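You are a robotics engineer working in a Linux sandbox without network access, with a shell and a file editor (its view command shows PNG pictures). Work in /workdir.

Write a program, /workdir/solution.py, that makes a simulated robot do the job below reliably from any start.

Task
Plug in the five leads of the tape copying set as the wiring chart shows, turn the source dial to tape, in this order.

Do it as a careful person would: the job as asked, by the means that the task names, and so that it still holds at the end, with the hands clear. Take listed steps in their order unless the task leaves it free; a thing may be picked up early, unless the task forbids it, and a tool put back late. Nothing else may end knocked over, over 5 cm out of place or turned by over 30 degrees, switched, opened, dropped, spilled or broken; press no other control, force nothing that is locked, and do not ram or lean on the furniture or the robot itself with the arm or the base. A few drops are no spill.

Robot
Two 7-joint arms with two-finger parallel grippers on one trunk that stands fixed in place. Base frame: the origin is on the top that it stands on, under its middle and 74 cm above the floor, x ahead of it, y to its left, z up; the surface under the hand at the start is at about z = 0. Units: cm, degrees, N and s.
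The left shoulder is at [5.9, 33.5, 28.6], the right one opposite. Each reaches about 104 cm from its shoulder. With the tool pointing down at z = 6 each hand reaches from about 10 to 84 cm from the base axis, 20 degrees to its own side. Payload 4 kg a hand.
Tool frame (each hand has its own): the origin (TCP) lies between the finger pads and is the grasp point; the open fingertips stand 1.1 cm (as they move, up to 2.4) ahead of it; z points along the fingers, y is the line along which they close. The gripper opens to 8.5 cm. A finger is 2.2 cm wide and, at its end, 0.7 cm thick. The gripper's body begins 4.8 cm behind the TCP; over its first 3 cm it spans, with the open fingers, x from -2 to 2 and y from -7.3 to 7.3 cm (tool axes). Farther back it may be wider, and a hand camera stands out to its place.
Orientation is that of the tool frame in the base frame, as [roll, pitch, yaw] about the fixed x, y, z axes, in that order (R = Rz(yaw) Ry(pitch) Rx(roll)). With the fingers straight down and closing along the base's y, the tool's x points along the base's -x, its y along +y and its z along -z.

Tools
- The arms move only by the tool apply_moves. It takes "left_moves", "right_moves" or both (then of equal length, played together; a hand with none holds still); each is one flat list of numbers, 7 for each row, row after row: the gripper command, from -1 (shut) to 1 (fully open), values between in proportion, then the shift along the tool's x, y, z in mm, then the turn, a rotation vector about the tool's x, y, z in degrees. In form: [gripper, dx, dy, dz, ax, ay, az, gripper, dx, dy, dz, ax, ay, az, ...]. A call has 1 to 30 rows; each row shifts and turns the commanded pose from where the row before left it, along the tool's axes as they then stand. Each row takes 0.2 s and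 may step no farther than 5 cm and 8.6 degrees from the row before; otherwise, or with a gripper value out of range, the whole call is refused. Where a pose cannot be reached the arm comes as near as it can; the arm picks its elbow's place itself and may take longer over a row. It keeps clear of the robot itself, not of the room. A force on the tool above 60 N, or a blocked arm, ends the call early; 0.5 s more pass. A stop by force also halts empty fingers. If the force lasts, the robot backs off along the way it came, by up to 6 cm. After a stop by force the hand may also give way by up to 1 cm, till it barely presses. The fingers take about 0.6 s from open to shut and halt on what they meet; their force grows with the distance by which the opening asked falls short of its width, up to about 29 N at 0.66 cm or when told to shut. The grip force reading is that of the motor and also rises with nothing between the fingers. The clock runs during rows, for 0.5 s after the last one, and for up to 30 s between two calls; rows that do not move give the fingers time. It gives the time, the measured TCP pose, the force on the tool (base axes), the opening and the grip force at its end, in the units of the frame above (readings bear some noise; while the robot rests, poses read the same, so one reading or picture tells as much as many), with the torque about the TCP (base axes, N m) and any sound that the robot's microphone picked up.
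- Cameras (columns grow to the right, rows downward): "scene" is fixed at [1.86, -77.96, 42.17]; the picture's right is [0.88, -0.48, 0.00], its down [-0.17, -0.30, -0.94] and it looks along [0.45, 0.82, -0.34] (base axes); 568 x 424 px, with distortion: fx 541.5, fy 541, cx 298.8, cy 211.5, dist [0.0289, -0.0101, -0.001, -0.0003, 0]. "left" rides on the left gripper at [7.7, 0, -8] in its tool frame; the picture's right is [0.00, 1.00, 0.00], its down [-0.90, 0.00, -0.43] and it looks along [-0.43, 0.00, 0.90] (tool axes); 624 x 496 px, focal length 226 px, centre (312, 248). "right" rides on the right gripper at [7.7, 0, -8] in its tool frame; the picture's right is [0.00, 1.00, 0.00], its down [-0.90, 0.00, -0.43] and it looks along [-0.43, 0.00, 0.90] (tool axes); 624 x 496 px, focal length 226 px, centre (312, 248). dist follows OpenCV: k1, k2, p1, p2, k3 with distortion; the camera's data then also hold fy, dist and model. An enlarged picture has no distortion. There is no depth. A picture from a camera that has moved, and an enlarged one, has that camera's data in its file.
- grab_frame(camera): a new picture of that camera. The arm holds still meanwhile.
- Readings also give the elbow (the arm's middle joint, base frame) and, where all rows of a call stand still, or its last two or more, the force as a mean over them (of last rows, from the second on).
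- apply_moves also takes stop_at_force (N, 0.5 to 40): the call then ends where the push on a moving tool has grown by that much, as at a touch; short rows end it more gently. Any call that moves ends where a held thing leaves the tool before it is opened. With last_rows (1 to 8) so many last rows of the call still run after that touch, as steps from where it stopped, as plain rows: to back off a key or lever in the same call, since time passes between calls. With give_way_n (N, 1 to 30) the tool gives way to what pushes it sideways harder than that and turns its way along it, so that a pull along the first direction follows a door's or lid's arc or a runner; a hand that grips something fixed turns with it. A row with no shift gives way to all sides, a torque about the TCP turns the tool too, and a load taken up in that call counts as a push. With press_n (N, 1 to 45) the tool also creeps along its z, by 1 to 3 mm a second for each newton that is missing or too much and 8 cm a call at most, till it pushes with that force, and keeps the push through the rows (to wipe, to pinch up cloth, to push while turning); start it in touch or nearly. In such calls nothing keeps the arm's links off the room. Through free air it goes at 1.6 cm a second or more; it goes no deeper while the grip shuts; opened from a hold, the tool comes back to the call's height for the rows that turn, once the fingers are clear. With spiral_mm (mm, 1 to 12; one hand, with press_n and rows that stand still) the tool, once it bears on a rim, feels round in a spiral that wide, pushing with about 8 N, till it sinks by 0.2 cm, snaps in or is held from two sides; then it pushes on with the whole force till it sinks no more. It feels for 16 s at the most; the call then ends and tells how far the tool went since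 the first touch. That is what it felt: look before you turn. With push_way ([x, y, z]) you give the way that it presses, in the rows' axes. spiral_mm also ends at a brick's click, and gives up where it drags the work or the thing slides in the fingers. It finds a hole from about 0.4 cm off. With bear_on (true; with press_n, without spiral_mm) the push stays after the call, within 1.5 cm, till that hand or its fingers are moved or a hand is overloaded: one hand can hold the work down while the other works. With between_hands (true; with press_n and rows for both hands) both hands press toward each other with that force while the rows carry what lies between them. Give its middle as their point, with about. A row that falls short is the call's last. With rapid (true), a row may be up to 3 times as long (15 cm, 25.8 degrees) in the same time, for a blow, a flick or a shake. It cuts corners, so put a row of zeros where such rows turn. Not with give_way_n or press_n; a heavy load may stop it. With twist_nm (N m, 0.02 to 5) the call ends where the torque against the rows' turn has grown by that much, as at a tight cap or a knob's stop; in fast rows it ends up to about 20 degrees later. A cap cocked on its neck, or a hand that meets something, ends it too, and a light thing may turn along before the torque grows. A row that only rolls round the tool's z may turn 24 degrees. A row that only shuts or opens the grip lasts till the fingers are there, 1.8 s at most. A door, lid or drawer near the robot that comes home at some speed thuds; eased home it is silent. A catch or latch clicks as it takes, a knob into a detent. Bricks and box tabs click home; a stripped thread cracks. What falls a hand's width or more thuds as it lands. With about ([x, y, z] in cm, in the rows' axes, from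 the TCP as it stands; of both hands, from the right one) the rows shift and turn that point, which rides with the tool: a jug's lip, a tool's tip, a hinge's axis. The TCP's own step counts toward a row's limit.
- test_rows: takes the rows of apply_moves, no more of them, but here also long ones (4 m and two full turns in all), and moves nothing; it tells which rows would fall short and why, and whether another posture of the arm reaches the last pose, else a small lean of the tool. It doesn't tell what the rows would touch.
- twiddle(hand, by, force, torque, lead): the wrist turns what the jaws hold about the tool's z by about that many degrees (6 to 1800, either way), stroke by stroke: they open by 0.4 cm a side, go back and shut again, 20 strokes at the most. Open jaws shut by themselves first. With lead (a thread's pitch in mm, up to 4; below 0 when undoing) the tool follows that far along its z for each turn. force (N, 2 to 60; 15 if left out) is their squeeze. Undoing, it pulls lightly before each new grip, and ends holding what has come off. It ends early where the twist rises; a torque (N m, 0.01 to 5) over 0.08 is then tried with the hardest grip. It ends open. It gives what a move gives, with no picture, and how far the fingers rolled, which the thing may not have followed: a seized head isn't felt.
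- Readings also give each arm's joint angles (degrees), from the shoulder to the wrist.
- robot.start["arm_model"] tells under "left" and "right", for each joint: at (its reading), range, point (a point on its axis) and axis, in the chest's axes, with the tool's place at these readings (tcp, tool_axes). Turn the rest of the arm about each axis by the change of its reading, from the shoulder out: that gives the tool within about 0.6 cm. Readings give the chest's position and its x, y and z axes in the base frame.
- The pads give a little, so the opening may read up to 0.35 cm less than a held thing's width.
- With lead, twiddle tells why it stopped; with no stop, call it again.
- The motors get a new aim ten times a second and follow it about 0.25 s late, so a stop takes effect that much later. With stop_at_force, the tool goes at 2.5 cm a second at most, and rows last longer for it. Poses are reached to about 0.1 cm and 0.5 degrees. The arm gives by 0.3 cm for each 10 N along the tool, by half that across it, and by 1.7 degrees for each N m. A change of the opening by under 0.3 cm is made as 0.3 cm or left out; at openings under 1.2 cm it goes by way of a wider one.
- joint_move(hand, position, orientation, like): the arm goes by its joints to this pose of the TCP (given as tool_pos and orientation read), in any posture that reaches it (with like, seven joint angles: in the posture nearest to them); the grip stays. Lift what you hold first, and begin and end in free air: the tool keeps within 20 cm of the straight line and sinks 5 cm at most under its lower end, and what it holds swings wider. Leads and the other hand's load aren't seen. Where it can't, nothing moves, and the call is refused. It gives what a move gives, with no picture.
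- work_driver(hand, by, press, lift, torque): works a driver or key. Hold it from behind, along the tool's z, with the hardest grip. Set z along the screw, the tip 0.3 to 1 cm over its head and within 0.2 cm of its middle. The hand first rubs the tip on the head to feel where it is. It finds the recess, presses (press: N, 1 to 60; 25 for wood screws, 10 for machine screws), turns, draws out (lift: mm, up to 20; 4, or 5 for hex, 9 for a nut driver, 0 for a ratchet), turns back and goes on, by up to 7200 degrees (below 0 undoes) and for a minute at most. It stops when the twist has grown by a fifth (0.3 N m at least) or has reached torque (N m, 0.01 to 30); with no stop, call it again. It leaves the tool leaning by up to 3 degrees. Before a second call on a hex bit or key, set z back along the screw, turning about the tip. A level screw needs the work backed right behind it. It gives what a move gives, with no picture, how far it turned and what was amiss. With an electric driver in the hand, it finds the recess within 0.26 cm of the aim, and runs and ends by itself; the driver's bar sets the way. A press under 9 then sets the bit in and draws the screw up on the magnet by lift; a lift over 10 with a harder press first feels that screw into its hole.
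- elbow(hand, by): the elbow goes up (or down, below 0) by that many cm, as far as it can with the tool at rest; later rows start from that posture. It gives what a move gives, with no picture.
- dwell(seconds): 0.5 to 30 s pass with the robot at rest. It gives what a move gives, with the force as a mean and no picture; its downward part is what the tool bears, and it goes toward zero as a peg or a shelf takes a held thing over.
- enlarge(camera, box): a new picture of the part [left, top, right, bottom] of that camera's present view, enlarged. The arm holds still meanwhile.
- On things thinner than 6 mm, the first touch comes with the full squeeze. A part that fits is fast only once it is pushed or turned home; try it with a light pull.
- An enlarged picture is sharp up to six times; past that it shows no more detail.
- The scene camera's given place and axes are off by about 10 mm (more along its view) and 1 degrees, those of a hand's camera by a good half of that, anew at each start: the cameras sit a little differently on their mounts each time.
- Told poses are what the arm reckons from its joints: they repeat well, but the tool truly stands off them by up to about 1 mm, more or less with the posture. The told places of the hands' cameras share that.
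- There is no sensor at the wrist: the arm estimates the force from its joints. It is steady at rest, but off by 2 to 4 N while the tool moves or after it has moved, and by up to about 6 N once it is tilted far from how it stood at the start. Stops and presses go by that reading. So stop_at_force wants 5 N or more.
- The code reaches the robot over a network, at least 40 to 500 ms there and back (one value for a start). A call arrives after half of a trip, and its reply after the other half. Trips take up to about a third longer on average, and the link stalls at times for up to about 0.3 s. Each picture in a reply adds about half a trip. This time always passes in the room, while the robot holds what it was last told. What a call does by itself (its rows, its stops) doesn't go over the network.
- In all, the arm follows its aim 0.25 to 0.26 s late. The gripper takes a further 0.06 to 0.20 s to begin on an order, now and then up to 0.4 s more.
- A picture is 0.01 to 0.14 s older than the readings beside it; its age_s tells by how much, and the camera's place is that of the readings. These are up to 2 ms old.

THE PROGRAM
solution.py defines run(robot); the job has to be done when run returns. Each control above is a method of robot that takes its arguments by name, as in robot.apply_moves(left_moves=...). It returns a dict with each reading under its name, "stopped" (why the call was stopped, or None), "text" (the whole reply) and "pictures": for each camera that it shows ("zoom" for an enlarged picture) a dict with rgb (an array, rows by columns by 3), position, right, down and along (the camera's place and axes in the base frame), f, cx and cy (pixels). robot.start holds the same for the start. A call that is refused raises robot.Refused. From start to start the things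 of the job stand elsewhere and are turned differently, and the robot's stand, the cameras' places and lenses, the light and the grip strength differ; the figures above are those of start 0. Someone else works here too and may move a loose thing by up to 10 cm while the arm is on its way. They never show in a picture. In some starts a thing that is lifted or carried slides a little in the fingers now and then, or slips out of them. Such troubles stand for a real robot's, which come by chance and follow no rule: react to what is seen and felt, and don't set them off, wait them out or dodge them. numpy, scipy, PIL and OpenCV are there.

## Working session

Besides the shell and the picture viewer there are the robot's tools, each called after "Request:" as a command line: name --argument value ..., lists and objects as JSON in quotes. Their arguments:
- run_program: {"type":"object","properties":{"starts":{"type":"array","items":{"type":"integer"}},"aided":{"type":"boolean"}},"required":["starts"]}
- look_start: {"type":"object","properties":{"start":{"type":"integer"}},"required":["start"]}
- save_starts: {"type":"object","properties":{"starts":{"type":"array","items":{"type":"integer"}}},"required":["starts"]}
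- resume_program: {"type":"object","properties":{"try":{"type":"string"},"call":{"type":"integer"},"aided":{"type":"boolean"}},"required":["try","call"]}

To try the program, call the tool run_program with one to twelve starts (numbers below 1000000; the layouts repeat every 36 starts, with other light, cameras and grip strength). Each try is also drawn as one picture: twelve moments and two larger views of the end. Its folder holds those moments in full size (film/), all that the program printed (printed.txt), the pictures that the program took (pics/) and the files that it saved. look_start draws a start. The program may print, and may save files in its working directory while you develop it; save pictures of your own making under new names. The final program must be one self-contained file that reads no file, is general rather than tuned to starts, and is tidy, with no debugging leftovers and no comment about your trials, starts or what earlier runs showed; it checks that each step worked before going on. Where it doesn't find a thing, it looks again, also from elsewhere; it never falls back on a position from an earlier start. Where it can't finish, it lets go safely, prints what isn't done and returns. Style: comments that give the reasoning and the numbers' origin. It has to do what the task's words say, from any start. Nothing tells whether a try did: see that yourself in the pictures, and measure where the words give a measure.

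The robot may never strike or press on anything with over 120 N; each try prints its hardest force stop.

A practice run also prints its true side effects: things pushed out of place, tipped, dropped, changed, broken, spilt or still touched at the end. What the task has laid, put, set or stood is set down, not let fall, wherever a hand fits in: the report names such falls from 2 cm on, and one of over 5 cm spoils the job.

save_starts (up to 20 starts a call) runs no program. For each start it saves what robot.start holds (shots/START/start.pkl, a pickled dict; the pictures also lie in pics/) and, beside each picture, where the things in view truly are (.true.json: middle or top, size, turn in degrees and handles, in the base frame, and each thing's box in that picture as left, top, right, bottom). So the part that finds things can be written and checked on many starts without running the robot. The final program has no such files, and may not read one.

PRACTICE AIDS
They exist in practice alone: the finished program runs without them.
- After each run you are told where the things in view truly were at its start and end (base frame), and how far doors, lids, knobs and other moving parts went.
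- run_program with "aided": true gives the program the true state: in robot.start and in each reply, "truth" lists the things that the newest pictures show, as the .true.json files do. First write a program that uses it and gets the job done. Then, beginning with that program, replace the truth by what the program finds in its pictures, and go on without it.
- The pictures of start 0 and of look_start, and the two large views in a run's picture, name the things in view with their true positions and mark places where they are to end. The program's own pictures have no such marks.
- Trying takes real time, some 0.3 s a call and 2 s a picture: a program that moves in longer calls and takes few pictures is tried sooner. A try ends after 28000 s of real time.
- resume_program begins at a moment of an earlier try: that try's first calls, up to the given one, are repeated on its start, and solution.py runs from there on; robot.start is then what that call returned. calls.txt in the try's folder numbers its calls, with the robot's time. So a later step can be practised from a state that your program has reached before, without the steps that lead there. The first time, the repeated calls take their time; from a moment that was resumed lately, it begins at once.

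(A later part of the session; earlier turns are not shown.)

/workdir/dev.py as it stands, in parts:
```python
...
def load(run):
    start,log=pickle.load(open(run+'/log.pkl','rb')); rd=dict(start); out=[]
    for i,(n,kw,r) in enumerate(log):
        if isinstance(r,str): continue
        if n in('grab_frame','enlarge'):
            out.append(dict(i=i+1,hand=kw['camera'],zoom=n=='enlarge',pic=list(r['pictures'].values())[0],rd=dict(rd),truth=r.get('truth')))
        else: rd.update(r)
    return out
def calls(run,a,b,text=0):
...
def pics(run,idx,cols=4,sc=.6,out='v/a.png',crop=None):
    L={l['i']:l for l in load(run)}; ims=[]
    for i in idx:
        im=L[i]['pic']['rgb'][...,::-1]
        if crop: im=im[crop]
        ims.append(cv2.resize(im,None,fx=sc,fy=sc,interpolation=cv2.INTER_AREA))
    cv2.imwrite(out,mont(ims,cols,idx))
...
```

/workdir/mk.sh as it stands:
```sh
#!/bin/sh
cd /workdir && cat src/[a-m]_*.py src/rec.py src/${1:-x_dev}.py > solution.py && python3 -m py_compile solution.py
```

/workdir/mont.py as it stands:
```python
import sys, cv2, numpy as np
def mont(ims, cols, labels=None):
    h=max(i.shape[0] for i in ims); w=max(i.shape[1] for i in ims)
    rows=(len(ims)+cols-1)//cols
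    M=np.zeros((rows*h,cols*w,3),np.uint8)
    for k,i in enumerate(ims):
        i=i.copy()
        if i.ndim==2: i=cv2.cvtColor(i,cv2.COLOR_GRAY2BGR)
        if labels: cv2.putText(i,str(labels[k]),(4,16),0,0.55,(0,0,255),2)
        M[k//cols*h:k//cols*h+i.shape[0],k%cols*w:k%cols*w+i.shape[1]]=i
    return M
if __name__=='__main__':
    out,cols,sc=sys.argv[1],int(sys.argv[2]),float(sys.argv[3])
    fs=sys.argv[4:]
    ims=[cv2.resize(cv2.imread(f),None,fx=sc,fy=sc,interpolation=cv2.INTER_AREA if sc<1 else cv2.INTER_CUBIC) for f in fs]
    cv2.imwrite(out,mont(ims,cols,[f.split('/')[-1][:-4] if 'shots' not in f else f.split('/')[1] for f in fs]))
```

```bash
cd /workdir && cat src/a_base.py src/b_arm.py src/f_grip.py
```

```text
import collections
import contextlib
import dataclasses
import itertools
from dataclasses import dataclass

import cv2
import numpy as np
from scipy.optimize import least_squares
from scipy.spatial.transform import Rotation

UP = np.array([0.0, 0.0, 1.0])


class Trouble(Exception):
    """A step did not come out as planned."""


class Unreachable(Trouble):
    """An arm cannot get where it is wanted; nothing has been touched."""


def heading(yaw):
    """The level unit vector that points yaw degrees left of straight ahead."""
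    return np.array([np.cos(np.radians(yaw)), np.sin(np.radians(yaw)), 0.0])


def wrapped(angle):
    return (angle + 180.0) % 360.0 - 180.0


def turned(degrees):
    """The rotation matrix of a rotation vector."""
    return Rotation.from_rotvec(degrees, degrees=True).as_matrix()


def tool_axes(yaw, tilt=0.0, roll=0.0):
    """The tool with its fingers down, leaning forward by tilt, its camera behind it as seen along yaw."""
    return turned([0, 0, yaw]) @ turned([roll, 0, 0]) @ turned([0, -tilt, 0]) @ np.diag([-1.0, 1.0, -1.0])


def yaw_and_tilt(axes):
    yaw = np.degrees(np.arctan2(-axes[0, 1], axes[1, 1]))
    return yaw, np.degrees(np.arctan2(axes[:, 2] @ heading(yaw), -axes[2, 2]))


class View:
    """A picture with the pose of its camera, corrected by mount (shift in cm and turn in degrees, camera axes)."""

    def __init__(self, picture, mount):
        self.picture = picture
        self.rgb = np.ascontiguousarray(picture["rgb"], dtype=np.uint8)
        told = Rotation.from_matrix(np.stack([picture[k] for k in ("right", "down", "along")], 1)).as_matrix()
        self.eye = np.asarray(picture["position"], float) + told @ mount[:3]
        self.axes = told @ turned(mount[3:])
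        self.f = picture["f"]
        self.centre = np.array([picture["cx"], picture["cy"]]) - 0.5  # OpenCV counts from a pixel's middle

    def project(self, points):
        local = (np.asarray(points, float) - self.eye) @ self.axes
        return local[..., :2] / np.maximum(local[..., 2:], 1e-3) * self.f + self.centre

    def rays(self, pixels):
        flat = (np.asarray(pixels, float) - self.centre) / self.f
        rays = np.concatenate([flat, np.ones_like(flat[..., :1])], -1) @ self.axes.T
        return rays / np.linalg.norm(rays, axis=-1, keepdims=True)

    def sees(self, points, margin=2):
        pixels = self.project(points)
        return np.all((pixels > margin) & (pixels < np.array(self.rgb.shape[1::-1]) - 1 - margin), axis=-1)

    def sample(self, points, image=None):
        """The picture's values at a two-dimensional array of points."""
        pixels = np.clip(self.project(points), -1e4, 1e4).astype(np.float32)
        image = self.rgb.astype(np.float32) if image is None else image
        return cv2.remap(image, pixels[..., 0], pixels[..., 1], cv2.INTER_LINEAR, borderMode=cv2.BORDER_REPLICATE)


# ---------------------------------------------------------------- the arms

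FULL_GAP = 8.52
WRIST = 31.0  # from the TCP back to the wrist's joint, from the arm's model
NEAREST, FARTHEST = 25.5, 72.0  # the wrist's distance from the shoulder at the limits of the elbow
PUSH = 30.5  # the hardest level push that the wrist bears with the tool upright
ABOVE = 19.0  # a TCP height at which the fingers clear the 14 cm of the speaker
HOME = (np.array([34.0, 0.0, 38.0]), tool_axes(0, -10))  # high in free air, over the middle of the leads
CAMERA_AT = np.array([7.7, 0.0, -8.05])  # the hand camera's nominal place and axes in the tool frame
CAMERA_AXES = np.array([[0.0, 1.0, 0.0], [-0.9031, 0.0, -0.4294], [-0.4294, 0.0, 0.9031]]).T
PICTURE = np.array([624.0, 496.0])
FOCAL = 226.3


class Arm:
    """One arm with its gripper and camera. Poses are a TCP position and the tool's axes as columns."""

    def __init__(self, robot, name, readings):
        self.robot, self.name, self.readings = robot, name, readings
        self.side = 1 if name == "left" else -1
        self.shoulder = np.array([6.0, 33.0 * self.side, 28.6])
        self.opening = FULL_GAP
        self.mount = np.zeros(6)
        self.snapped = False  # set when a plug is heard to go home

    def read(self, what):
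        return self.readings[f"{self.name}_{what}"]

    @property
    def place(self):
        return np.array(self.read("tool_pos"), float)

    @property
    def axes(self):
        return Rotation.from_euler("xyz", self.read("orientation"), degrees=True).as_matrix()

    def call(self, control, **arguments):
        try:
            reply = getattr(self.robot, control)(**arguments)
        except self.robot.Refused as refusal:
            raise Trouble(f"{control} was refused: {refusal}") from None
        self.readings.update(reply)
        self.snapped |= "snap" in str(reply.get("heard"))
        return reply

    def rows(self, poses, step=4.0, turn=8.0):
        """Rows along straight lines from the measured pose through the given poses."""
        place, axes = self.place, self.axes
        rows = []
        for goal, goal_axes in poses:
            shift = np.asarray(goal, float) - place
            spin = Rotation.from_matrix(axes.T @ goal_axes).as_rotvec(degrees=True)
            count = max(1, int(np.ceil(max(np.linalg.norm(shift) / step, np.linalg.norm(spin) / turn))))
            for _ in range(count):
                rows.append([self.opening / FULL_GAP * 2 - 1, *(axes.T @ shift * 10 / count), *(spin / count)])
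                axes = axes @ turned(spin / count)
            place = place + shift
        return rows

    def play(self, rows, **options):
        for first in range(0, len(rows), 30):
            moves = [float(value) for row in rows[first:first + 30] for value in row]
            reply = self.call("apply_moves", **{f"{self.name}_moves": moves}, **options)
            if reply["stopped"]:
                break
        return reply

    def move(self, *poses, step=4.0, **options):
        """Go through the poses; it is trouble if the last one is not reached."""
        reply = self.play(self.rows(poses, step), **options)
        if not reply["stopped"] and np.linalg.norm(self.place - poses[-1][0]) > 0.25:
            reply = self.play(self.rows(poses[-1:], step), **options)  # a load had held the hand off its aim
        miss = np.linalg.norm(self.place - poses[-1][0])
        if reply["stopped"] or miss > 0.6:
            raise Trouble(f"the {self.name} hand ended {miss:.1f} cm off its goal ({reply['stopped'] or 'out of reach'})")

    def push(self, way, distance, force):
        """Go straight along a direction until the push has grown by force; the arm then eases off by itself."""
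        return self.play(self.rows([(self.place + distance * way, self.axes)], step=max(0.2, distance / 29)), stop_at_force=force)

    def shift(self, by):
        """Move the aim by one short step, whatever load there is on the hand."""
        return self.play(self.rows([(self.place + by, self.axes)]))

    def drive(self, way, distance):
        """Push a started plug on, by distance at the most, till it snaps home; then take the load off.

        The arm gives unevenly, so a plain push also loads the plug sideways, which jams it. Each step therefore
        yields to the side load, by about two thirds of the arm's own give, but does not follow a device that turns.
        A plug that still sticks is rocked to each side with about 4 N, which is what the force reading may be off."""
        start, ordered, across = self.place, np.zeros(3), np.cross(UP, way)
        most = PUSH / max(-self.axes[2, 2], 0.7)
        for rock in [0 * UP] * 12 + [0.25 * side for side in (UP, -UP, across, -across) for _ in range(3)]:
            force = np.array(self.read("contact_force"))
            push = -force @ way
            gone = (self.place - start) @ way
            if self.snapped or gone > distance:
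                break
            step = np.clip((most - push) * 0.05, -0.1, 0.3) * way + (force + push * way) * (0.04, 0.04, 0.03) \
                + 0.6 * (start + gone * way + rock - self.place)
            ordered += step
            stopped = self.shift(step)["stopped"]
            note('   step', (self.place - start) @ turned([0, 0, yaw_and_tilt(self.axes)[0]]), self.read("contact_force"), self.snapped or '', stopped or '')
            if stopped:
                return
        self.shift(self.place - start - ordered - 0.1 * way)

    def set_opening(self, opening):
        self.opening = opening
        return self.play([[opening / FULL_GAP * 2 - 1, 0, 0, 0, 0, 0, 0]] * 2)

    def stretch(self, place, axes):
        """The wrist's distance from the shoulder, the angle by which it lies inward, and about where joint 7 is."""
        reach = np.asarray(place) - WRIST * axes[:, 2] - self.shoulder
        inward = np.degrees(np.arctan2(-self.side * reach[1], reach[0]))
        return np.linalg.norm(reach), inward, wrapped(120.0 - inward - self.side * yaw_and_tilt(axes)[0]) + 45.0

    def ease(self, *poses):
        """How far the worst of these poses is from the arm's limits, in cm (5 degrees of joint 7 count as one)."""
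        stretches = [self.stretch(*pose) for pose in poses]
        return min(min(reach - NEAREST, FARTHEST - reach, (210.0 - roll) / 5, (roll + 130.0) / 5) for reach, _, roll in stretches)

    def can(self, *poses):
        """Whether the arm really gets through these poses from where it is."""
        rows = self.rows(poses, step=30.0, turn=60.0)
        try:
            reply = self.robot.test_rows(**{f"{self.name}_moves": [float(value) for row in rows for value in row]})
        except self.robot.Refused:
            return False
        return "every row is in reach" in reply["text"]

    def reachable(self, place, axes):
        """The pose, lifted where the wrist would come too near the shoulder and drawn in where it is too far."""
        place = np.array(place, float)
        while self.stretch(place, axes)[0] < NEAREST + 2:
            place[2] += 1.0
        while self.stretch(place, axes)[0] > FARTHEST - 1:
            place -= heading(-self.side * self.stretch(place, axes)[1])
        return place, axes

    def way_to(self, place, axes):
        """Poses up, across above the devices and down, turning the way round that joint 7 allows."""
        ends = []
        for at, tool in ((self.place, self.axes), (np.asarray(place, float), axes)):
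            _, inward, roll = self.stretch(at, tool)
            ends.append(np.r_[at[:2], max(at[2], ABOVE), self.side * (165.0 - inward - roll), yaw_and_tilt(tool)[1]])
        poses = []
        for *at, yaw, tilt in np.linspace(*ends, 2 + int(max(abs(ends[1] - ends[0]) / (12, 12, 12, 40, 40)))):
            poses.append(self.reachable(at, tool_axes(yaw, tilt)))
        return [*poses, (np.asarray(place, float), axes)]

    def jump(self, place, axes):
        """Go by the joints to a pose high in free air, into the posture with the elbow up and outward."""
        _, inward, roll = self.stretch(place, axes)
        like = [inward - 30, 30, -45, 100, 25, 60, min(roll, 160)]
        reply = self.call("joint_move", hand=self.name, position=[float(v) for v in place], like=[float(v) for v in like],
                          orientation=Rotation.from_matrix(axes).as_euler("xyz", degrees=True).tolist())
        if reply["stopped"]:
            raise Trouble(reply["stopped"])

    def withdraw(self):
        """Go up and back from the devices, to where a move by the joints has room to swing."""
        x, y, z = self.place
        up = self.reachable((x, y, max(z, ABOVE)), self.axes)
        self.play(self.rows([up, self.reachable((min(x, 34), y, max(z, 30)), self.axes)]))

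    def travel(self, pose, *onward):
        """Go by way of free air to a pose, in a posture from which the onward poses can be reached too."""
        # Near its own shoulder the arm may drift into leaning backward, which runs joint 1 into its stop later on.
        if self.read("joint angles")[1] < -10 or not self.can(*self.way_to(*pose), *onward):
            self.withdraw()
            self.jump(*HOME)
            if not self.can(*self.way_to(*pose), *onward):
                raise Unreachable(f"the {self.name} arm does not reach all the way from {np.round(pose[0])}")
        self.move(*self.way_to(*pose))

    def park(self):
        """Stand out to the own side, where the other arm can work the whole row."""
        self.withdraw()
        self.jump([32, 60 * self.side, 28], tool_axes(75 * self.side))

    def camera_pose(self, place, axes):
        """Where the camera is, and its axes, with the tool in this pose."""
        told = axes @ CAMERA_AXES
        return place + axes @ CAMERA_AT + told @ self.mount[:3], told @ turned(self.mount[3:])

    def tool_seen(self, view):
        """The tool's pose by a picture's camera data, which are steadier than the tool's own readings."""
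        axes = view.axes @ turned(self.mount[3:]).T @ CAMERA_AXES.T
        return view.eye - self.camera_pose(np.zeros(3), axes)[0], axes

    def look(self, at=None, zoom=1.0):
        """A picture, or an enlarged part of it about a point."""
        if at is None:
            return View(self.robot.grab_frame(camera=self.name)["pictures"][self.name], self.mount)
        eye, axes = self.camera_pose(self.place, self.axes)
        local = (np.asarray(at) - eye) @ axes
        half = PICTURE / 2 / zoom
        middle = np.clip(PICTURE / 2 + FOCAL * local[:2] / max(local[2], 1.0), half, PICTURE - half)
        box = [int(round(v)) for v in (*(middle - half), *(middle + half))]
        return View(self.robot.enlarge(camera=self.name, box=box)["pictures"]["zoom"], self.mount)


# ---------------------------------------------------------------- a plug in the hand

TIP = 2.38  # from the TCP to the fingertips when they are nearly shut
FINGER = 1.1  # half the width of a finger
GRIP = 1.55  # from a plug body's front back to the fingers' middle, which leaves them 0.45 clear of the device
PLAY = 0.9  # by how much the fingers open wider than a plug, to take it or let it go


def gripper_points(opening):
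    """Points on the gripper, the wrist and the camera, in the tool frame. The wrist's outline was felt out by touch."""
    half = opening / 2
    slices = ((2.4, 1.1, half + 0.7), (0.8, 1.1, half + 1.3), (-1.4, 1.4, half + 1.9), (-3.0, 1.4, min(half + 3.2, 7.0)),
              (-4.8, 1.9, min(half + 5.0, 7.3)), (-6.3, 1.9, 7.3), (-7.8, 1.9, 7.3))
    points = [(x, y, z) for z, deep, wide in slices for x in (-deep, deep) for y in np.linspace(-wide, wide, 9)]
    for z, radius in ((-8.8, 2.3), (-8.8, 3.3), (-8.8, 4.3), (-8.8, 5.3), (-11.0, 5.3), (-14.0, 5.3), (-17.0, 5.3)):
        points += [radius * heading(angle) + z * UP for angle in range(0, 360, 20)]
    points += itertools.product((5.0, 7.7, 10.4), (-2.4, 0.0, 2.4), (-6.0, -11.0))
    return np.array(points)


def clearance(pose, opening, devices):
    place, axes = pose
    points = place + gripper_points(opening) @ axes.T
    return min(device.distance(points) for device in devices)


@dataclass
class Grip:
    """A way to hold a level plug: the tool leans by tilt, and its fingertips reach drop below the plug's axis."""
    tilt: float
    drop: float
    behind: float = GRIP
    turn: float = 0.0  # 180 puts the camera on the side of the pin

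    @classmethod
    def from_table(cls, plug, tilt, behind, turn):
        """Half a centimetre past the axis, or as low as it goes: the fingers' corners stay a millimetre above the table."""
        lean = tilt - plug.dip * np.cos(np.radians(turn))
        room = plug.front[2] + behind * np.sin(np.radians(plug.dip)) - 0.1 - FINGER * abs(np.sin(np.radians(lean)))
        return cls(tilt, min(0.5, room), behind, turn)

    @classmethod
    def behind_body(cls, tilt):
        """On the thin strain relief: the fingers' front edges bear on the back of the body and cannot slip."""
        return cls(tilt, max(0.7, 0.2 + FINGER * np.sin(np.radians(tilt))), BODY + FINGER * np.cos(np.radians(tilt)) + 0.3)

    def pose(self, front, yaw, dip=0.0):
        """The tool's pose that puts the plug's front there, with its nose down by dip."""
        frame = turned([0, 0, yaw]) @ turned([0, dip, 0])
        axes = frame @ tool_axes(self.turn, self.tilt)
        return front - frame @ (self.behind, 0, self.drop) - TIP * axes[:, 2], axes

    def pitch(self, front, rear):
        """By how many degrees a plug with these seen shifts is held nose down.

        A bent cord lifts the tail of a lying plug, which then rests on its front rim. The camera sees the rear rim
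        from 57 degrees less the tilt, so a lifted tail looks shifted ahead. The 0.3 damps the noise of the shifts."""
        lever = BODY / np.tan(np.radians(57 - self.tilt)) - 0.85
        return np.degrees((rear - front) * lever / (lever ** 2 + 0.3))

    def corrected(self, shift, pitch):
        """The grip on a plug that sits further ahead by shift, and nose down by pitch about its front."""
        behind, _, drop = turned([0, -pitch, 0]) @ (self.behind + shift, 0, self.drop)
        return Grip(self.tilt + pitch, drop, behind)

    def seen_shifts(self, view, tool, lead):
        """By how much the held plug's front and rear edge look further ahead than they should, against the wood."""
        place, axes = tool
        frame = axes @ tool_axes(0, self.tilt).T
        front = place + TIP * axes[:, 2] + frame @ (self.behind, 0, self.drop)
        image = log_colours(view)
        tints = image[..., (0, 2)] - image[..., 1:2]
        wood = np.median(view.sample((front + patch((-5.5, -4.0), (-2.5, 2.5)) @ frame.T[:2])[None], tints)[0], axis=0)
        steps = np.linspace(-0.7, 0.7, 71)
        shifts = []
        # From behind and above, the outline is the front's upper rim beside the pin and the rear's lower one.
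        for ahead, way, span in ((0.0, 1, (0.5, 0.67)), (-BODY, -1, (0.76, 0.84))):
            left = np.r_[np.linspace(*span, 5), -np.linspace(*span, 5)] * lead.width / 2
            up = np.sqrt(lead.width ** 2 / 4 - left ** 2) if lead.round else lead.height / 2 + 0 * left
            edge = front + np.stack([ahead + 0 * left, left, way * up], 1) @ frame.T
            share = (view.sample(edge[:, None] + way * steps[:, None] * frame[:, 0], tints) - wood) @ lead.tint / np.dot(lead.tint, lead.tint)
            sides = cv2.blur(share.reshape(2, 5, -1).mean(1), (3, 1))
            inside = (sides > max(0.4, 0.6 * np.percentile(sides, 85)))[:, ::-1]
            shifts.append(way * np.mean([steps[::-1][row.argmax()] if row.any() else -1.0 for row in inside]))
        return np.array(shifts)
```

```bash
cd /workdir && cat src/c_calib.py src/d_devices.py src/e_leads.py src/rec.py src/x_dev.py
```

```text
# ---------------------------------------------------------------- how each hand camera really sits

def soft(residuals, scale):
    """Residuals in units of scale, flattened as by a Cauchy loss so that stray ones count little."""
    return np.sign(residuals) * np.sqrt(np.log1p((residuals / scale) ** 2))


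def matched_features(views):
    """Rows of (view, other view, pixel, other pixel) for printed details that two views share."""
    sift = cv2.SIFT_create(1200, contrastThreshold=0.03, enable_precise_upscale=True)
    found = [sift.detectAndCompute(cv2.cvtColor(view.rgb, cv2.COLOR_RGB2GRAY), None) for view in views]
    rows = []
    for i, j in itertools.combinations(range(len(views)), 2):
        if min(len(found[i][0]), len(found[j][0])) < 2:
            continue
        pairs = [a for a, b in cv2.BFMatcher().knnMatch(found[i][1], found[j][1], k=2) if a.distance < 0.7 * b.distance]
        for pair in pairs:
            one, other = found[i][0][pair.queryIdx].pt, found[j][0][pair.trainIdx].pt
            a, b = views[i].rays(one), views[j].rays(other)
            depths = np.linalg.lstsq(np.stack([a, -b], 1), views[j].eye - views[i].eye, rcond=None)[0]
            here, there = views[i].eye + a * depths[0], views[j].eye + b * depths[1]
            # The gripper stays put in the picture, and the rays to a true detail pass within the mount's error.
            if np.hypot(one[0] - other[0], one[1] - other[1]) > 6 and depths.min() > 12 and depths.max() < 70 \
                    and np.linalg.norm(here - there) < 3 and here[2] > -3:
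                rows.append((i, j, *one, *other))
    return np.array(rows).reshape(-1, 6)


def fit_mount(views):
    """The camera's offset from its told pose: the one with which the rays to each detail meet. None if unsure."""
    matches = matched_features(views)
    if len(matches) < 150:
        return None
    first, second = matches[:, 0].astype(int), matches[:, 1].astype(int)

    def misses(mount):
        fitted = [View(view.picture, mount) for view in views]
        eyes, a, b = np.array([view.eye for view in fitted]), np.zeros((len(first), 3)), np.zeros((len(first), 3))
        for index, view in enumerate(fitted):
            a[first == index] = view.rays(matches[first == index, 2:4])
            b[second == index] = view.rays(matches[second == index, 4:6])
        across_a, across_b = np.cross(eyes[second] - eyes[first], a), np.cross(eyes[second] - eyes[first], b)
        return FOCAL * (across_a * b).sum(1) / np.sqrt((across_a ** 2 + across_b ** 2).sum(1))

    mount = np.zeros(6)
    for pixels in (3.0, 1.0, 0.4):
        mount = least_squares(misses, mount, loss="cauchy", f_scale=pixels).x
    return mount if np.median(abs(misses(mount))) < 0.7 else None


# ---------------------------------------------------------------- the devices and their sockets

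SOCKET_Z = 3.6
RING = 0.93  # radius of a round socket's coloured ring
FRAME = (1.22, 0.85)  # half width and half height of a data socket's blue frame


@dataclass(eq=False)
class Device:
    """A box with sockets in its front. Its pose is the middle of the front, at the sockets' height, and its yaw."""
    name: str
    size: tuple  # width, depth, height
    sockets: dict  # label: (cm left of the middle, the log ratio of its red, green and blue to the front's)
    front: np.ndarray = None
    yaw: float = 0.0
    plugged: dict = dataclasses.field(default_factory=dict)  # label: whether the plug in that socket is home

    def socket(self, label):
        return self.front + self.sockets[label][0] * heading(self.yaw + 90)

    def distance(self, points):
        """How far outside of the box the nearest of the points is; below zero inside."""
        width, depth, height = self.size
        local = (points - self.front) @ turned([0, 0, self.yaw]) - (depth / 2, 0, height / 2 - SOCKET_Z)
        beyond = abs(local) - (depth / 2, width / 2, height / 2)
        return float((np.linalg.norm(beyond.clip(0), axis=1) + beyond.max(1).clip(None, 0)).min())

    def corners(self, bottom=0.0):
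        width, depth, height = self.size
        return np.array([self.front + heading(self.yaw) * x + heading(self.yaw + 90) * y + UP * (z - SOCKET_Z)
                         for x in (0, depth) for y in (-width / 2, width / 2) for z in (bottom, height)])


def copying_set():
    """The five devices from left to right; sizes and colours are as measured in calibrated pictures."""
    return {device.name: device for device in (
        Device("battery pack", (7.0, 11.0, 7.0), {"9V OUT": (0.0, (1.0, 0.85, 0.1))}),
        Device("cassette player", (21.0, 11.0, 7.0), {
            "9V IN": (7.9, (0.15, 0.02, -0.6)), "REC L": (3.9, (0.24, 0.25, 0.24)), "REC R": (0.4, (-0.05, -0.75, -0.9)),
            "PLAY L": (-4.1, (0.24, 0.25, 0.24)), "PLAY R": (-7.9, (-0.05, -0.75, -0.9))}),
        Device("audio converter", (20.0, 11.0, 7.0), {
            "IN L": (7.6, (1.0, 0.95, 0.8)), "IN R": (4.0, (0.68, -0.08, -0.3)), "MIC": (0.2, (0.9, 0.62, 0.6)),
            "DATA": (-3.7, (0.03, 0.18, 0.4)), "SPKR": (-7.6, (0.13, 0.48, 0.0))}),
        Device("disk drive", (6.0, 11.0, 10.0), {"DATA": (0.0, (-0.23, -0.03, 0.3))}),
        Device("small speaker", (9.0, 11.0, 14.0), {"IN": (0.0, (-0.7, -0.37, -0.66))}))}


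def outline(label, count=40):
    """Points (left, up) round a socket's ring or frame, with their outward normals."""
    if label != "DATA":
        angles = np.linspace(0, 2 * np.pi, count, endpoint=False)
        normals = np.stack([np.cos(angles), np.sin(angles)], 1)
        return normals * RING, normals
    normals = np.repeat([[0, 1], [0, -1], [1, 0], [-1, 0]], count // 4, axis=0)
    along = np.tile(np.linspace(-0.75, 0.75, count // 4), 4)[:, None] * abs(normals[:, ::-1])
    return (normals + along) * FRAME, normals.astype(float)


def on_front(flat, yaw):
    return flat[..., :1] * heading(yaw + 90) + flat[..., 1:] * UP


def log_colours(view):
    return np.log(cv2.GaussianBlur(view.rgb.astype(np.float32), (0, 0), 0.7) + 4)


def socket_likeness(views, label, contrast, places, yaw):
    """For a grid of places, how well the step in colour all round a socket's outline shows there, up to 1."""
    contrast = np.array(contrast, np.float32)
    edge, normals = outline(label, 12)
    scores = []
    for view, image in views:
        score = 0
        for point, normal in zip(edge, normals):
            step = view.sample(places + on_front(point - 0.24 * normal, yaw), image) \
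                - view.sample(places + on_front(point + 0.24 * normal, yaw), image)
            share = step @ contrast / (contrast @ contrast)
            stray = np.linalg.norm(step - share[..., None] * contrast, axis=-1) / np.linalg.norm(contrast)
            score = score + np.clip(np.minimum(share, 2.5 - share), -0.3, 0.9) / 0.9 - np.minimum(stray, 0.5)
        scores.append(np.where(view.sees(places), score / len(edge), 0))
    # A finger or a cord may hide the socket in some of the views.
    return np.sort(scores, axis=0)[len(views) // 2:].mean(0)


def find_device(views, device, x_range, y_range):
    """The best (likeness, front, yaw) for a device whose front's middle lies in the given ranges."""
    free = {label: socket for label, socket in device.sockets.items() if label not in device.plugged}
    cell, half = 0.2, max(abs(offset) for offset, _ in free.values())
    margin = np.array([round(half * 0.45 / cell), round(half / cell)]) + 1
    xs = np.arange(x_range[0] - margin[0] * cell, x_range[1] + margin[0] * cell, cell)
    ys = np.arange(y_range[0] - margin[1] * cell, y_range[1] + margin[1] * cell, cell)
    places = np.stack([*np.meshgrid(xs, ys, indexing="ij"), np.full((len(xs), len(ys)), SOCKET_Z)], -1)
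    views = [(view, log_colours(view)) for view in views]
    maps = {label: socket_likeness(views, label, contrast, places, device.yaw)
            for label, (_, contrast) in free.items()}
    inner = np.s_[margin[0]:-margin[0], margin[1]:-margin[1]]
    best = (-1.0, None, None)
    for yaw in np.arange(-25.0, 26.0) if len(free) > 3 else [device.yaw]:
        shifts = {label: np.round(offset * heading(yaw + 90)[:2] / cell).astype(int)
                  for label, (offset, _) in free.items()}
        total = np.mean([np.roll(maps[label], -shift, (0, 1)) for label, shift in shifts.items()], axis=0)[inner]
        at = np.unravel_index(total.argmax(), total.shape)
        if total[at] > best[0]:
            best = (float(total[at]), places[inner][at], float(yaw))
    return best


def edge_offsets(view, points, normals, span):
    """Where along each normal, within span, the colour inside an outline gives way to the colour outside."""
    steps = np.linspace(-span, span, 41)
    profile = view.sample(points[:, None] + normals[:, None] * steps[:, None])
    contrast = np.median(profile[:, :10], axis=(0, 1)) - np.median(profile[:, -10:], axis=(0, 1))
    level = cv2.GaussianBlur(profile @ contrast / (contrast @ contrast + 1e-6), (0, 0), sigmaX=1.5, sigmaY=0.01)
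    fall = -np.gradient(level, axis=1)
    near_peak = abs(np.arange(len(steps)) - fall.argmax(1)[:, None]) < 8
    weight = np.clip(fall - fall.max(1, keepdims=True) / 2, 0, None) * near_peak + 1e-12
    return weight @ steps / weight.sum(1)


def fit_socket(views, label, centre, yaw):
    """Fit a socket's outline to its edges in the views: (centre, yaw, the share of the edge that fits)."""
    edge, normals = outline(label)

    def misses(pose, rays):
        ahead, left = heading(pose[3]), heading(pose[3] + 90)
        terms = []
        for view, ray in zip(views, rays):
            hits = view.eye + ray * (((pose[:3] - view.eye) @ ahead) / (ray @ ahead))[:, None] - pose[:3]
            flat = np.stack([hits @ left, hits[:, 2]], 1)
            terms.append(((flat - edge) * normals).sum(1) if label == "DATA" else np.linalg.norm(flat, axis=1) - RING)
        return np.concatenate(terms) - pose[4]  # blur makes an outline look a little larger or smaller

    pose = np.array([*centre, yaw, 0.0])
    for span, scale in ((0.45, 0.1), (0.35, 0.04), (0.25, 0.02), (0.2, 0.02)):
        points, outward = pose[:3] + on_front(edge, pose[3]), on_front(normals, pose[3])
        rays = [view.rays(view.project(points + outward * edge_offsets(view, points, outward, span)[:, None]))
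                for view in views]
        pose = least_squares(lambda p: np.r_[soft(misses(p, rays), scale), (p[2] - SOCKET_Z) / 0.1, p[4] / 0.03], pose).x
    return pose[:3], float(pose[3]), float(np.mean(abs(misses(pose, rays)) < 0.05))


DIAL_BACK = 5.85  # from the middle of the converter's front to the axis of its dial
DIAL_TOP = 9.2
TAPE = -60.0  # where the pointer stands at TAPE, from the converter's own heading; OFF is at 60 and MIC at 0


def read_dial(view, axis):
    """The yaw of the white stripe, 1.3 by 0.25 cm, that runs out from the dial's axis."""
    flat = np.stack(np.meshgrid(*[np.arange(-2.2, 2.2, 0.04)] * 2, indexing="ij"), -1)
    light = view.sample(axis + flat @ np.eye(3)[:2]).min(-1)
    on_knob = np.linalg.norm(flat, axis=-1) < 1.2
    count, labels = cv2.connectedComponents((light > (np.median(light[on_knob]) + light[on_knob].max()) / 2).astype(np.uint8))
    for stripe in (flat[labels == label] for label in range(1, count)):
        if len(stripe) > 60:
            spreads, ways = np.linalg.eigh(np.cov(stripe.T))
            (width, length), way = np.sqrt(12 * abs(spreads)), ways[:, 1] * np.sign(ways[:, 1] @ stripe.mean(0))
            note('dial', stripe.mean(0) - 0.75 * way, width.round(2), length.round(2), np.degrees(np.arctan2(way[1], way[0])).round(1))
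            if width < 0.6 and 0.9 < length < 1.7 and np.linalg.norm(stripe.mean(0) - 0.75 * way) < 0.6:
                return np.degrees(np.arctan2(way[1], way[0]))
    raise Trouble("the dial's pointer could not be made out")


# ---------------------------------------------------------------- the leads on the table

BODY = 2.6  # length of a plug's body; its strain relief adds RELIEF behind
RELIEF = 1.1


@dataclass
class Lead:
    colour: str
    ends: tuple  # the (device, socket) pairs that the wiring chart joins with it
    tint: tuple  # log(red / green) and log(blue / green) of its plastic, less those of the table's wood
    berth: float  # how far left of the row's middle it is laid to be out of the way of the leads before it
    width: float = 1.2  # of a plug's body
    height: float = 1.2
    pin: float = 1.4  # length of the metal part

    @property
    def round(self):
        return self.width == self.height


LEADS = (
    Lead("white", (("cassette player", "PLAY L"), ("audio converter", "IN L")), (-0.16, 0.30), -12),
    Lead("red", (("cassette player", "PLAY R"), ("audio converter", "IN R")), (0.68, 0.25), 30),
    Lead("yellow", (("battery pack", "9V OUT"), ("cassette player", "9V IN")), (0.0, -0.56), 53, pin=0.9),
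    Lead("blue", (("audio converter", "DATA"), ("disk drive", "DATA")), (-0.53, 0.82), -30, 1.7, 1.0, 0.9),
    Lead("green", (("audio converter", "SPKR"), ("small speaker", "IN")), (-0.73, -0.10), -53))
SOCKETS = [(lead, end) for lead in LEADS for end in lead.ends]


@dataclass(eq=False)
class Plug:
    """A loose plug: the middle of its body's front, the way that it points and by how much its nose dips."""
    lead: Lead
    front: np.ndarray
    yaw: float
    likeness: float = 0.0
    dip: float = 0.0

    def at(self, ahead, left=0.0):
        return self.front + np.asarray(ahead)[..., None] * heading(self.yaw) + np.asarray(left)[..., None] * heading(self.yaw + 90)


def triangulate(lead, sightings):
    """A lying plug in space, from two (eye, plug as drawn on the table's map) pairs taken from either side of it.

    A bent cord lifts a plug's tail by up to 25 degrees, and a plug may lie on another cord."""
    rays = [(eye, (plug.at(-BODY / 2) - eye) / np.linalg.norm(plug.at(-BODY / 2) - eye)) for eye, plug in sightings]
    across = [np.eye(3) - np.outer(ray, ray) for _, ray in rays]
    middle = np.linalg.solve(sum(across), sum(part @ eye for part, (eye, _) in zip(across, rays)))
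    axis = np.cross(*(np.cross(ray, heading(plug.yaw)) for (_, ray), (_, plug) in zip(rays, sightings)))
    axis *= np.sign(axis @ heading(sightings[0][1].yaw)) / np.linalg.norm(axis)
    yaw, dip = np.degrees([np.arctan2(axis[1], axis[0]), -np.arcsin(axis[2])])
    note('stereo', middle, 'dip %.1f' % dip, 'apart %.0f' % np.degrees(np.arccos(rays[0][1] @ rays[1][1])), [round(plug.likeness, 2) for _, plug in sightings])
    dip *= abs(dip) > 3  # less is within the error of the measurement
    sin, cos = np.sin(np.radians(dip)), np.cos(np.radians(dip))
    # The height at which it rests on the table, by a rim or by its pin, is surer than the measured one.
    resting = max(lead.height / 2 * cos + BODY / 2 * abs(sin), 0.2 + (BODY / 2 + lead.pin) * sin)
    if middle[2] < resting + 0.3:
        middle[2] = resting
    return Plug(lead, middle + BODY / 2 * (cos * heading(yaw) - sin * UP), yaw, 1.0, dip)


def patch(ahead, left, cell=0.1):
    """The (ahead, left) pairs of a rectangle's points."""
    axes = [np.linspace(*span, max(2, round((span[1] - span[0]) / cell) + 1)) for span in (ahead, left)]
    return np.stack(np.meshgrid(*axes, indexing="ij"), -1).reshape(-1, 2)


class TableMap:
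    """The table from above, at the height of a lying plug's axis, with each cell's share of each lead's colour."""

    def __init__(self, views, x_range, y_range, cell, hidden=(), height=0.6):
        self.cell, self.origin = cell, np.array([x_range[0], y_range[0]])
        grid = np.meshgrid(np.arange(*x_range, cell), np.arange(*y_range, cell), indexing="ij")
        points = np.stack([*grid, np.full_like(grid[0], height)], -1)
        self.rgb, nearest = np.zeros(points.shape, np.uint8), np.full(points.shape[:2], np.inf)
        self.open = np.zeros(points.shape[:2], bool)
        self.share = {lead.colour: np.zeros(points.shape[:2], np.float32) for lead in LEADS}
        for view in views:
            seen = view.sees(points)
            shapes = np.zeros(view.rgb.shape[:2], np.uint8)
            for corners in hidden:
                cv2.fillConvexPoly(shapes, cv2.convexHull(view.project(corners).clip(-2e4, 2e4).astype(np.int32)), 1)
            table = seen & (view.sample(points, shapes) == 0)
            off_middle = np.linalg.norm(view.project(points) - view.project(points[seen].mean(0)), axis=-1) if seen.any() else np.inf
            better = table & (off_middle < nearest)
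            if not better.any():
                continue
            rgb = view.sample(points, view.rgb)
            for colour, share in self.colour_shares(rgb, table).items():
                self.share[colour][better] = share[better]
            self.rgb[better], nearest[better] = rgb[better], off_middle[better]
            self.open |= better

    def colour_shares(self, rgb, table):
        """Colours are taken relative to the wood nearby, which cancels the light and the camera's cast."""
        filled = np.where(table[..., None], rgb, np.median(rgb[table], axis=0)).astype(np.uint8)
        small = cv2.resize(filled, None, fx=self.cell / 0.2, fy=self.cell / 0.2, interpolation=cv2.INTER_AREA)
        wood = cv2.resize(cv2.medianBlur(small, 27), rgb.shape[1::-1])
        ratio = np.log((cv2.GaussianBlur(filled.astype(np.float32), (0, 0), 0.6) + 4) / (wood + np.float32(4)))
        tint, light = ratio[..., (0, 2)] - ratio[..., 1:2], ratio[..., 1]
        shares = {}
        for lead in LEADS:
            own = np.array(lead.tint, np.float32)
            share = tint @ own / (own @ own)
            agreement = tint @ own / (np.linalg.norm(tint, axis=-1) * np.linalg.norm(own) + 1e-6)
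            shares[lead.colour] = np.clip((share - 0.2) / 0.5, 0, 1) * np.clip((agreement - 0.8) / 0.1, 0, 1)
        # White, blue and bare metal have the same tint against wood; white is the light one, blue the strong one.
        shares["white"] *= np.clip((light + 0.08) / 0.12, 0, 1) * (1 - shares["blue"])
        shares["blue"] *= np.clip((tint[..., 1] - 0.35) / 0.15, 0, 1)
        return shares

    def value(self, image, points):
        """A map's values at points; zero outside of it."""
        cells = ((np.asarray(points)[..., :2] - self.origin) / self.cell).astype(np.float32)
        rows = cells.reshape(-1, cells.shape[-2], 2)
        return cv2.remap(image.astype(np.float32, copy=False), rows[..., 1], rows[..., 0], cv2.INTER_LINEAR).reshape(cells.shape[:-1])

    def plug_likeness(self, lead, middles, yaws):
        """How much like a plug, up to 1, the lead's colour lies about each of these middles of a body."""
        half, end = lead.width / 2, BODY / 2
        sides = np.concatenate([patch((-end, end), (half + 0.05, half + 0.35)),
                                patch((-end - RELIEF, -end - 0.1), (0.5, half + 0.2))])
        parts = ((patch((-end + 0.05, end - 0.05), (-half + 0.05, half - 0.05)), 0.7),
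                 (patch((-end - RELIEF - 0.3, -end), (-0.15, 0.15)), 0.3),
                 (np.concatenate([sides, sides * (1, -1)]), -0.6),
                 (patch((end + 0.05, end + 0.9), (-half, half)), -0.4))
        cos, sin = np.cos(np.radians(yaws))[:, None], np.sin(np.radians(yaws))[:, None]
        total = 0
        for flat, weight in parts:
            offsets = np.stack([flat[:, 0] * cos - flat[:, 1] * sin, flat[:, 0] * sin + flat[:, 1] * cos], -1)
            total = total + weight * self.value(self.share[lead.colour], middles[:, None] + offsets).mean(1)
        return total

    def crowding(self, plug, behind):
        """From 0 to 1, how much cord lies across the plug's pin or where the fingers go, so far behind its front."""
        half = plug.lead.width / 2
        beside = patch((-behind - 1.35, -behind + 1.35), (half + 0.25, half + 1.3))
        flat = np.concatenate([beside, beside * (1, -1), patch((0.3, plug.lead.pin + 0.2), (-half - 0.6, half + 0.6))])
        cords = self.value(np.max(list(self.share.values()), axis=0), plug.at(flat[:, 0], flat[:, 1]))
        return float(np.clip((cords > 0.5).sum() * 0.01 / 0.4 - 0.1, 0, 1))

    def uppermost(self, plug):
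        """The length of cord from a plug to where another cord first lies on it."""
        others = np.max([share for colour, share in self.share.items() if colour != plug.lead.colour], axis=0)
        own = self.share[plug.lead.colour]
        _, parts = cv2.connectedComponents(((own > 0.3) & (own > others)).astype(np.uint8))
        part = parts[tuple(np.round((plug.at(-BODY / 2)[:2] - self.origin) / self.cell).astype(int))]
        contours, _ = cv2.findContours(((parts == part) & (parts > 0)).astype(np.uint8), cv2.RETR_LIST, cv2.CHAIN_APPROX_NONE)
        return sum(cv2.arcLength(contour, True) for contour in contours) * self.cell / 2

    def fit_plug(self, lead, middle, yaw, reach, turn):
        """The likeliest plug whose body lies within reach of that middle and within turn of that yaw."""
        pose = np.array([*middle[:2], yaw])
        for reach, turn, step in ((reach, turn, 12.0), (0.3, 12, 3.0), (0.1, 3, 0.75)):
            shifts = np.linspace(-reach, reach, max(7, round(reach / 0.15) + 1))
            poses = pose + np.array(list(itertools.product(shifts, shifts, np.arange(-turn, turn + 0.1, step))))
            scores = self.plug_likeness(lead, poses[:, :2], poses[:, 2])
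            pose = poses[scores.argmax()]
        return Plug(lead, np.array([*pose[:2], lead.height / 2]) + BODY / 2 * heading(pose[2]), wrapped(pose[2]), float(scores.max()))

    def plugs(self, lead, least=0.45):
        """The lead's plugs that show in the map, the clearest first."""
        thick = cv2.GaussianBlur(self.share[lead.colour], (0, 0), 0.4 / self.cell)
        found = []
        while thick.max() > 0.48 and len(found) < 6:  # a cord alone comes to 0.4
            peak = np.array(np.unravel_index(thick.argmax(), thick.shape))
            found.append(self.fit_plug(lead, self.origin + peak * self.cell, 0.0, 0.9, 180))
            for centre in (peak, (found[-1].at(-BODY / 2)[:2] - self.origin) / self.cell):
                cv2.circle(thick, (round(centre[1]), round(centre[0])), round(1.2 / self.cell), 0, -1)
        kept = []
        for plug in sorted(found, key=lambda plug: -plug.likeness):
            # A plug's tail can pass for a second, fainter plug: none may overlap a clearer one.
            spine = plug.at(np.linspace(-BODY, 0, 6))[:, None]
            if plug.likeness > least and all(
                    np.linalg.norm(spine - other.at(np.linspace(-BODY - RELIEF, 0, 12)), axis=-1).min() > 0.8 for other in kept):
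                kept.append(plug)
        return kept


class Recorder:
    def __init__(self, robot):
        self._robot, self.start, self.Refused, self.log = robot, robot.start, robot.Refused, []
    def __getattr__(self, name):
        f = getattr(self._robot, name)
        def call(**kw):
            try:
                r = f(**kw)
            except self.Refused as e:
                self.log.append((name, kw, str(e))); raise
            self.log.append((name, kw, dict(r)))
            return r
        return call
    def save(self):
        import pickle
        pickle.dump((dict(self.start), self.log), open('log.pkl', 'wb'))


NOTES = []
import time
T0 = time.time()
REC = []


def note(*what):
    NOTES.append('%d ' % len(REC[0].log) + ' '.join(str(np.round(w, 2)) if isinstance(w, np.ndarray) else str(w) for w in what))


def run(robot):
    import traceback, pickle
    robot = Recorder(robot)
    REC.append(robot)
    job = Job(robot)
    maps = []
    plain = job.table_map
    def table_map(views, x, y, cell, *more):
        t = plain(views, x, y, cell, *more)
        maps.append(dict(i=len(robot.log), x=x, y=y, cell=cell, rgb=t.rgb, plugged={n: dict(d.plugged) for n, d in job.devices.items()}, hand=job.arm.name,
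                         devices={n: (d.front, d.yaw) for n, d in job.devices.items()}))
        return t
    job.table_map = table_map
    try:
        job.work()
        job.arm.park()
    except Exception:
        note(traceback.format_exc()[-700:])
        print(NOTES[-1][-200:])
    finally:
        robot.save()
        pickle.dump(dict(maps=maps, mounts={a.name: a.mount for a in job.arms}), open('dev.pkl', 'wb'))
        open('notes.txt', 'w').write('\n'.join(NOTES) + '\n')
        print('real %.0f' % (time.time() - T0), 'seated', sum(sum(d.plugged.values()) for d in job.devices.values()), 'dial', job.dial_set, 'started', sum('STARTED' in n for n in NOTES), 'troubles', sum('TROUBLE' in n for n in NOTES))
```

```bash
cd /workdir && cat dev.py mkres.py held.py brief.sh; ls runs; ls runs/024_start8 runs/024_start8/pics | head -60
```

```text
import pickle, glob, sys, time
import numpy as np, cv2
from mont import mont
np.set_printoptions(precision=2,suppress=True,linewidth=170)
for f in sorted(glob.glob('src/[a-m]_*.py')): exec(compile(open(f).read(),f,'exec'))
def load(run):
    start,log=pickle.load(open(run+'/log.pkl','rb')); rd=dict(start); out=[]
    for i,(n,kw,r) in enumerate(log):
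        if isinstance(r,str): continue
        if n in('grab_frame','enlarge'):
            out.append(dict(i=i+1,hand=kw['camera'],zoom=n=='enlarge',pic=list(r['pictures'].values())[0],rd=dict(rd),truth=r.get('truth')))
        else: rd.update(r)
    return out
def calls(run,a,b,text=0):
    start,log=pickle.load(open(run+'/log.pkl','rb'))
    for i in range(a,b+1):
        n,kw,r=log[i-1]
        if isinstance(r,str): print(i,n,'REFUSED',r[:150]); continue
        if 'time' not in r or n in('enlarge','grab_frame','test_rows'): continue
        h=kw.get('hand') or ('left' if 'left_moves' in kw else 'right'); m=np.array(kw.get(h+'_moves',[0]*7)).reshape(-1,7)
        print(i,r['time'],h[0],len(m),'sum',m[:,1:4].sum(0).round(0),{k:v for k,v in kw.items() if k in('press_n','stop_at_force','spiral_mm')} or '',r[h+'_tool_pos'],r[h+'_orientation'],'F',r[h+'_contact_force'],'gap',r[h+'_finger_gap'],r[h+'_grasp_force'],r.get('heard',''),(r['stopped'] or '')[:40])
        if text: print('    ',[l for l in r['text'].split('\n') if not l.startswith(('left_','right_','chest','time'))])
def pics(run,idx,cols=4,sc=.6,out='v/a.png',crop=None):
    L={l['i']:l for l in load(run)}; ims=[]
    for i in idx:
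        im=L[i]['pic']['rgb'][...,::-1]
        if crop: im=im[crop]
        ims.append(cv2.resize(im,None,fx=sc,fy=sc,interpolation=cv2.INTER_AREA))
    cv2.imwrite(out,mont(ims,cols,idx))
def maps(run,sel=None,cols=3,out='v/a.png',close=False,sc=.5):
    M=[m for m in pickle.load(open(run+'/dev.pkl','rb'))['maps'] if (m['cell']<.08)==close and (sel is None or m['i'] in sel)]
    cv2.imwrite(out,mont([cv2.resize(m['rgb'][::-1,::-1,::-1],None,fx=sc,fy=sc,interpolation=cv2.INTER_AREA) for m in M],cols,[m['i'] for m in M]))
"""python3 mkres.py RUN MAPINDEX [x_file]: build solution.py that resumes at the survey that ended at that call"""
import pickle, sys, subprocess
run, i = sys.argv[1], int(sys.argv[2])
d = pickle.load(open(f'runs/{run}/dev.pkl', 'rb'))
m = [m for m in d['maps'] if m['i'] == i][0]
import os, ast
LIES = ast.literal_eval(os.environ.get('LIES', '{}'))
subprocess.run(['./mk.sh', *sys.argv[3:]])
state = dict(mounts={k: v.tolist() for k, v in d['mounts'].items()}, hand=m['hand'], plugged=m['plugged'],
             devices={n: (f.tolist(), float(y)) for n, (f, y) in m['devices'].items()})
open('solution.py', 'a').write(f'''

STATE = {state!r}


def restore(job):
    for a in job.arms:
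        a.mount = np.array(STATE['mounts'][a.name]); a.opening = a.read('finger_gap')
        if a.name == STATE['hand']: job.arm = a
    for n, p in STATE['plugged'].items(): job.devices[n].plugged = p
    for n, (f, y) in STATE['devices'].items(): job.devices[n].front, job.devices[n].yaw = np.array(f), y
    job.settled = [job.devices['cassette player'], job.devices['audio converter']]
    job.lies_at.update({LIES!r})


Job.set_up = restore
''')
import re,sys,numpy as np
for run in sys.argv[1:]:
    F=[];row=None
    for l in open(f'runs/{run}/notes.txt'):
        w=l.split()
        if 'PLAN' in l: row=[run[4:],w[0],w[2][0],w[3],l.split("'")[3].replace(' ',''),'t'+w[-3]];F=[];dz=0
        if row is None: continue
        if ' held ' in l: row+=['held',w[2],w[3],'d %.2f'%(float(w[2])-float(w[3]))]
        if 'pushed' in l: row+=['short',w[3]]
        if '   step' in l:
            m=re.findall(r'\[([^\]]*)\]',l); f=[float(v) for v in m[1].split(',')]; F.append((-f[0],f[2])); dz=float(m[0].split()[2])
        if 'DONE' in l or 'STARTED' in l:
            print(*row,'F %.0f fz %.0f'%max(F or [(0,0)]),'dz',dz,w[1]); row=None
#!/bin/sh
for r in "$@"; do echo "== $r"; grep -E "TROUBLE|RELAY|ASIDE|STARTED|Error|Trouble" runs/$r/notes.txt | sed -E 's/Grip\(tilt=([-0-9]+), drop=[^,]*, behind=([0-9.]+), turn=([0-9]+)\)/t\1 b\2 r\3/; s/TROUBLE next_plug/T/' | cut -c1-140; done
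003_start0
004_start0
004_start14
005_start0
006_start13
006_start19
006_start22
006_start26
006_start8
007_start0
008_start0
009_start0
009_start10
010_start0
011_start0
012_start0
013_start0
014_start0
015_start0
016_start0
017_start0
017_start10
018_start20
018_start26
018_start3
018_start8
019_start8
020_start0
020_start10
020_start8
021_start10
022_start10
023_start15
023_start22
023_start8
024_start8
runs/024_start8:
calls.txt
dev.pkl
film
film.png
log.pkl
notes.txt
pics
printed.txt
solution.py

runs/024_start8/pics:
1004_zoom.json
1004_zoom.png
1005_zoom.json
1005_zoom.png
1008_zoom.json
1008_zoom.png
1011_zoom.json
1011_zoom.png
1023_zoom.json
1023_zoom.png
1024_zoom.json
1024_zoom.png
1028_zoom.json
1028_zoom.png
1029_zoom.json
1029_zoom.png
1033_zoom.json
1033_zoom.png
1036_zoom.json
1036_zoom.png
1039_zoom.json
1039_zoom.png
1046_zoom.json
1046_zoom.png
1063_zoom.json
1063_zoom.png
1064_zoom.json
1064_zoom.png
1067_zoom.json
1067_zoom.png
1071_zoom.json
1071_zoom.png
1083_zoom.json
1083_zoom.png
1084_zoom.json
1084_zoom.png
1088_zoom.json
1088_zoom.png
1089_zoom.json
1089_zoom.png
1092_zoom.json
1092_zoom.png
1095_zoom.json
1095_zoom.png
1098_zoom.json
1098_zoom.png
1105_zoom.json
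1105_zoom.png
```

```bash
cd /workdir && python3 -c "
from dev import *
print([l['i'] for l in load('runs/024_start8')][:40])
pics('runs/024_start8',[15,18,25,43,46,82,275,333],4,.6)
calls('runs/024_start8',15,34)
"
```

```text
[3, 4, 8, 9, 12, 15, 18, 25, 35, 36, 39, 40, 43, 46, 60, 61, 65, 66, 69, 72, 75, 82, 92, 93, 96, 97, 100, 103, 117, 118, 122, 123, 126, 130, 133, 140, 151, 152, 155, 156]
17 1275.8 r 8 sum [   0. -200.   -1.]  [41.52, -60.3, 19.07] [-179.9, 0.2, 160.9] F [-0.5, 0.7, 2.5] gap 8.48 0.0  
19 1278.0 r 2 sum [0. 0. 0.]  [41.48, -60.3, 19.07] [-179.9, 0.2, 160.9] F [-0.7, 0.6, 2.8] gap 2.08 0.1  
21 1280.2 r 8 sum [ 26.  99. 136.]  [40.24, -49.34, 5.53] [-179.7, -10.3, 158.5] F [0.2, 1.4, 2.3] gap 2.08 0.1  
22 1282.0 r 6 sum [-4.  0. 25.] {'stop_at_force': 10} [40.21, -49.31, 3.05] [180.0, -9.8, 158.5] F [0.6, 2.2, 1.8] gap 2.08 0.0  
23 1283.4 r 2 sum [0. 0. 0.]  [40.2, -49.33, 3.05] [179.8, -9.6, 158.6] F [-0.8, -0.5, 2.9] gap 1.19 30.6  
24 1299.7 r 23 sum [110. 330. -36.] {'stop_at_force': 9.0} [36.45, -14.68, 7.14] [180.0, -0.1, 179.9] F [-0.7, 0.3, 1.9] gap 1.19 29.8  
26 1303.8 r 10 sum [-69.   0.  21.] {'stop_at_force': 9.0} [43.54, -14.65, 5.45] [-179.7, 9.0, -179.8] F [0.3, -0.8, 0.3] gap 1.19 29.6  
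27 1304.6 r 1 sum [-3. -0.  0.]  [43.87, -14.64, 5.44] [179.8, 8.9, -179.9] F [-1.5, -0.4, 0.1] gap 1.19 30.1  
28 1306.5 r 17 sum [-34.  -0.   5.] {'stop_at_force': 15} [44.15, -14.64, 5.58] [179.6, 8.9, -179.6] F [-0.9, -0.2, 1.7] gap 1.16 29.9  stopped in row 6 (right hand): the force
29 1312.2 r 26 sum [49.  0. -8.] {'stop_at_force': 6} [39.12, -14.71, 5.45] [179.6, 8.9, -179.6] F [-0.1, -0.2, 0.4] gap 1.16 29.3  
30 1315.8 r 15 sum [ 5. -0. 29.] {'stop_at_force': 7} [39.2, -14.69, 2.65] [179.6, 8.9, -179.6] F [-1.3, 0.9, 4.0] gap 1.16 29.5  
31 1317.0 r 2 sum [0. 0. 0.]  [39.2, -14.69, 2.64] [179.6, 8.8, -179.6] F [-1.7, 1.0, 2.0] gap 2.08 0.0  
32 1318.0 r 2 sum [ -9.   0. -59.]  [39.09, -14.67, 8.62] [179.6, 9.0, -179.6] F [-1.3, 0.8, 0.8] gap 2.08 0.0  
34 1321.2 r 13 sum [  53. -253. -292.]  [31.94, -39.87, 38.04] [-180.0, -9.5, 179.6] F [-0.4, 1.0, 0.7] gap 2.08 0.0  
```

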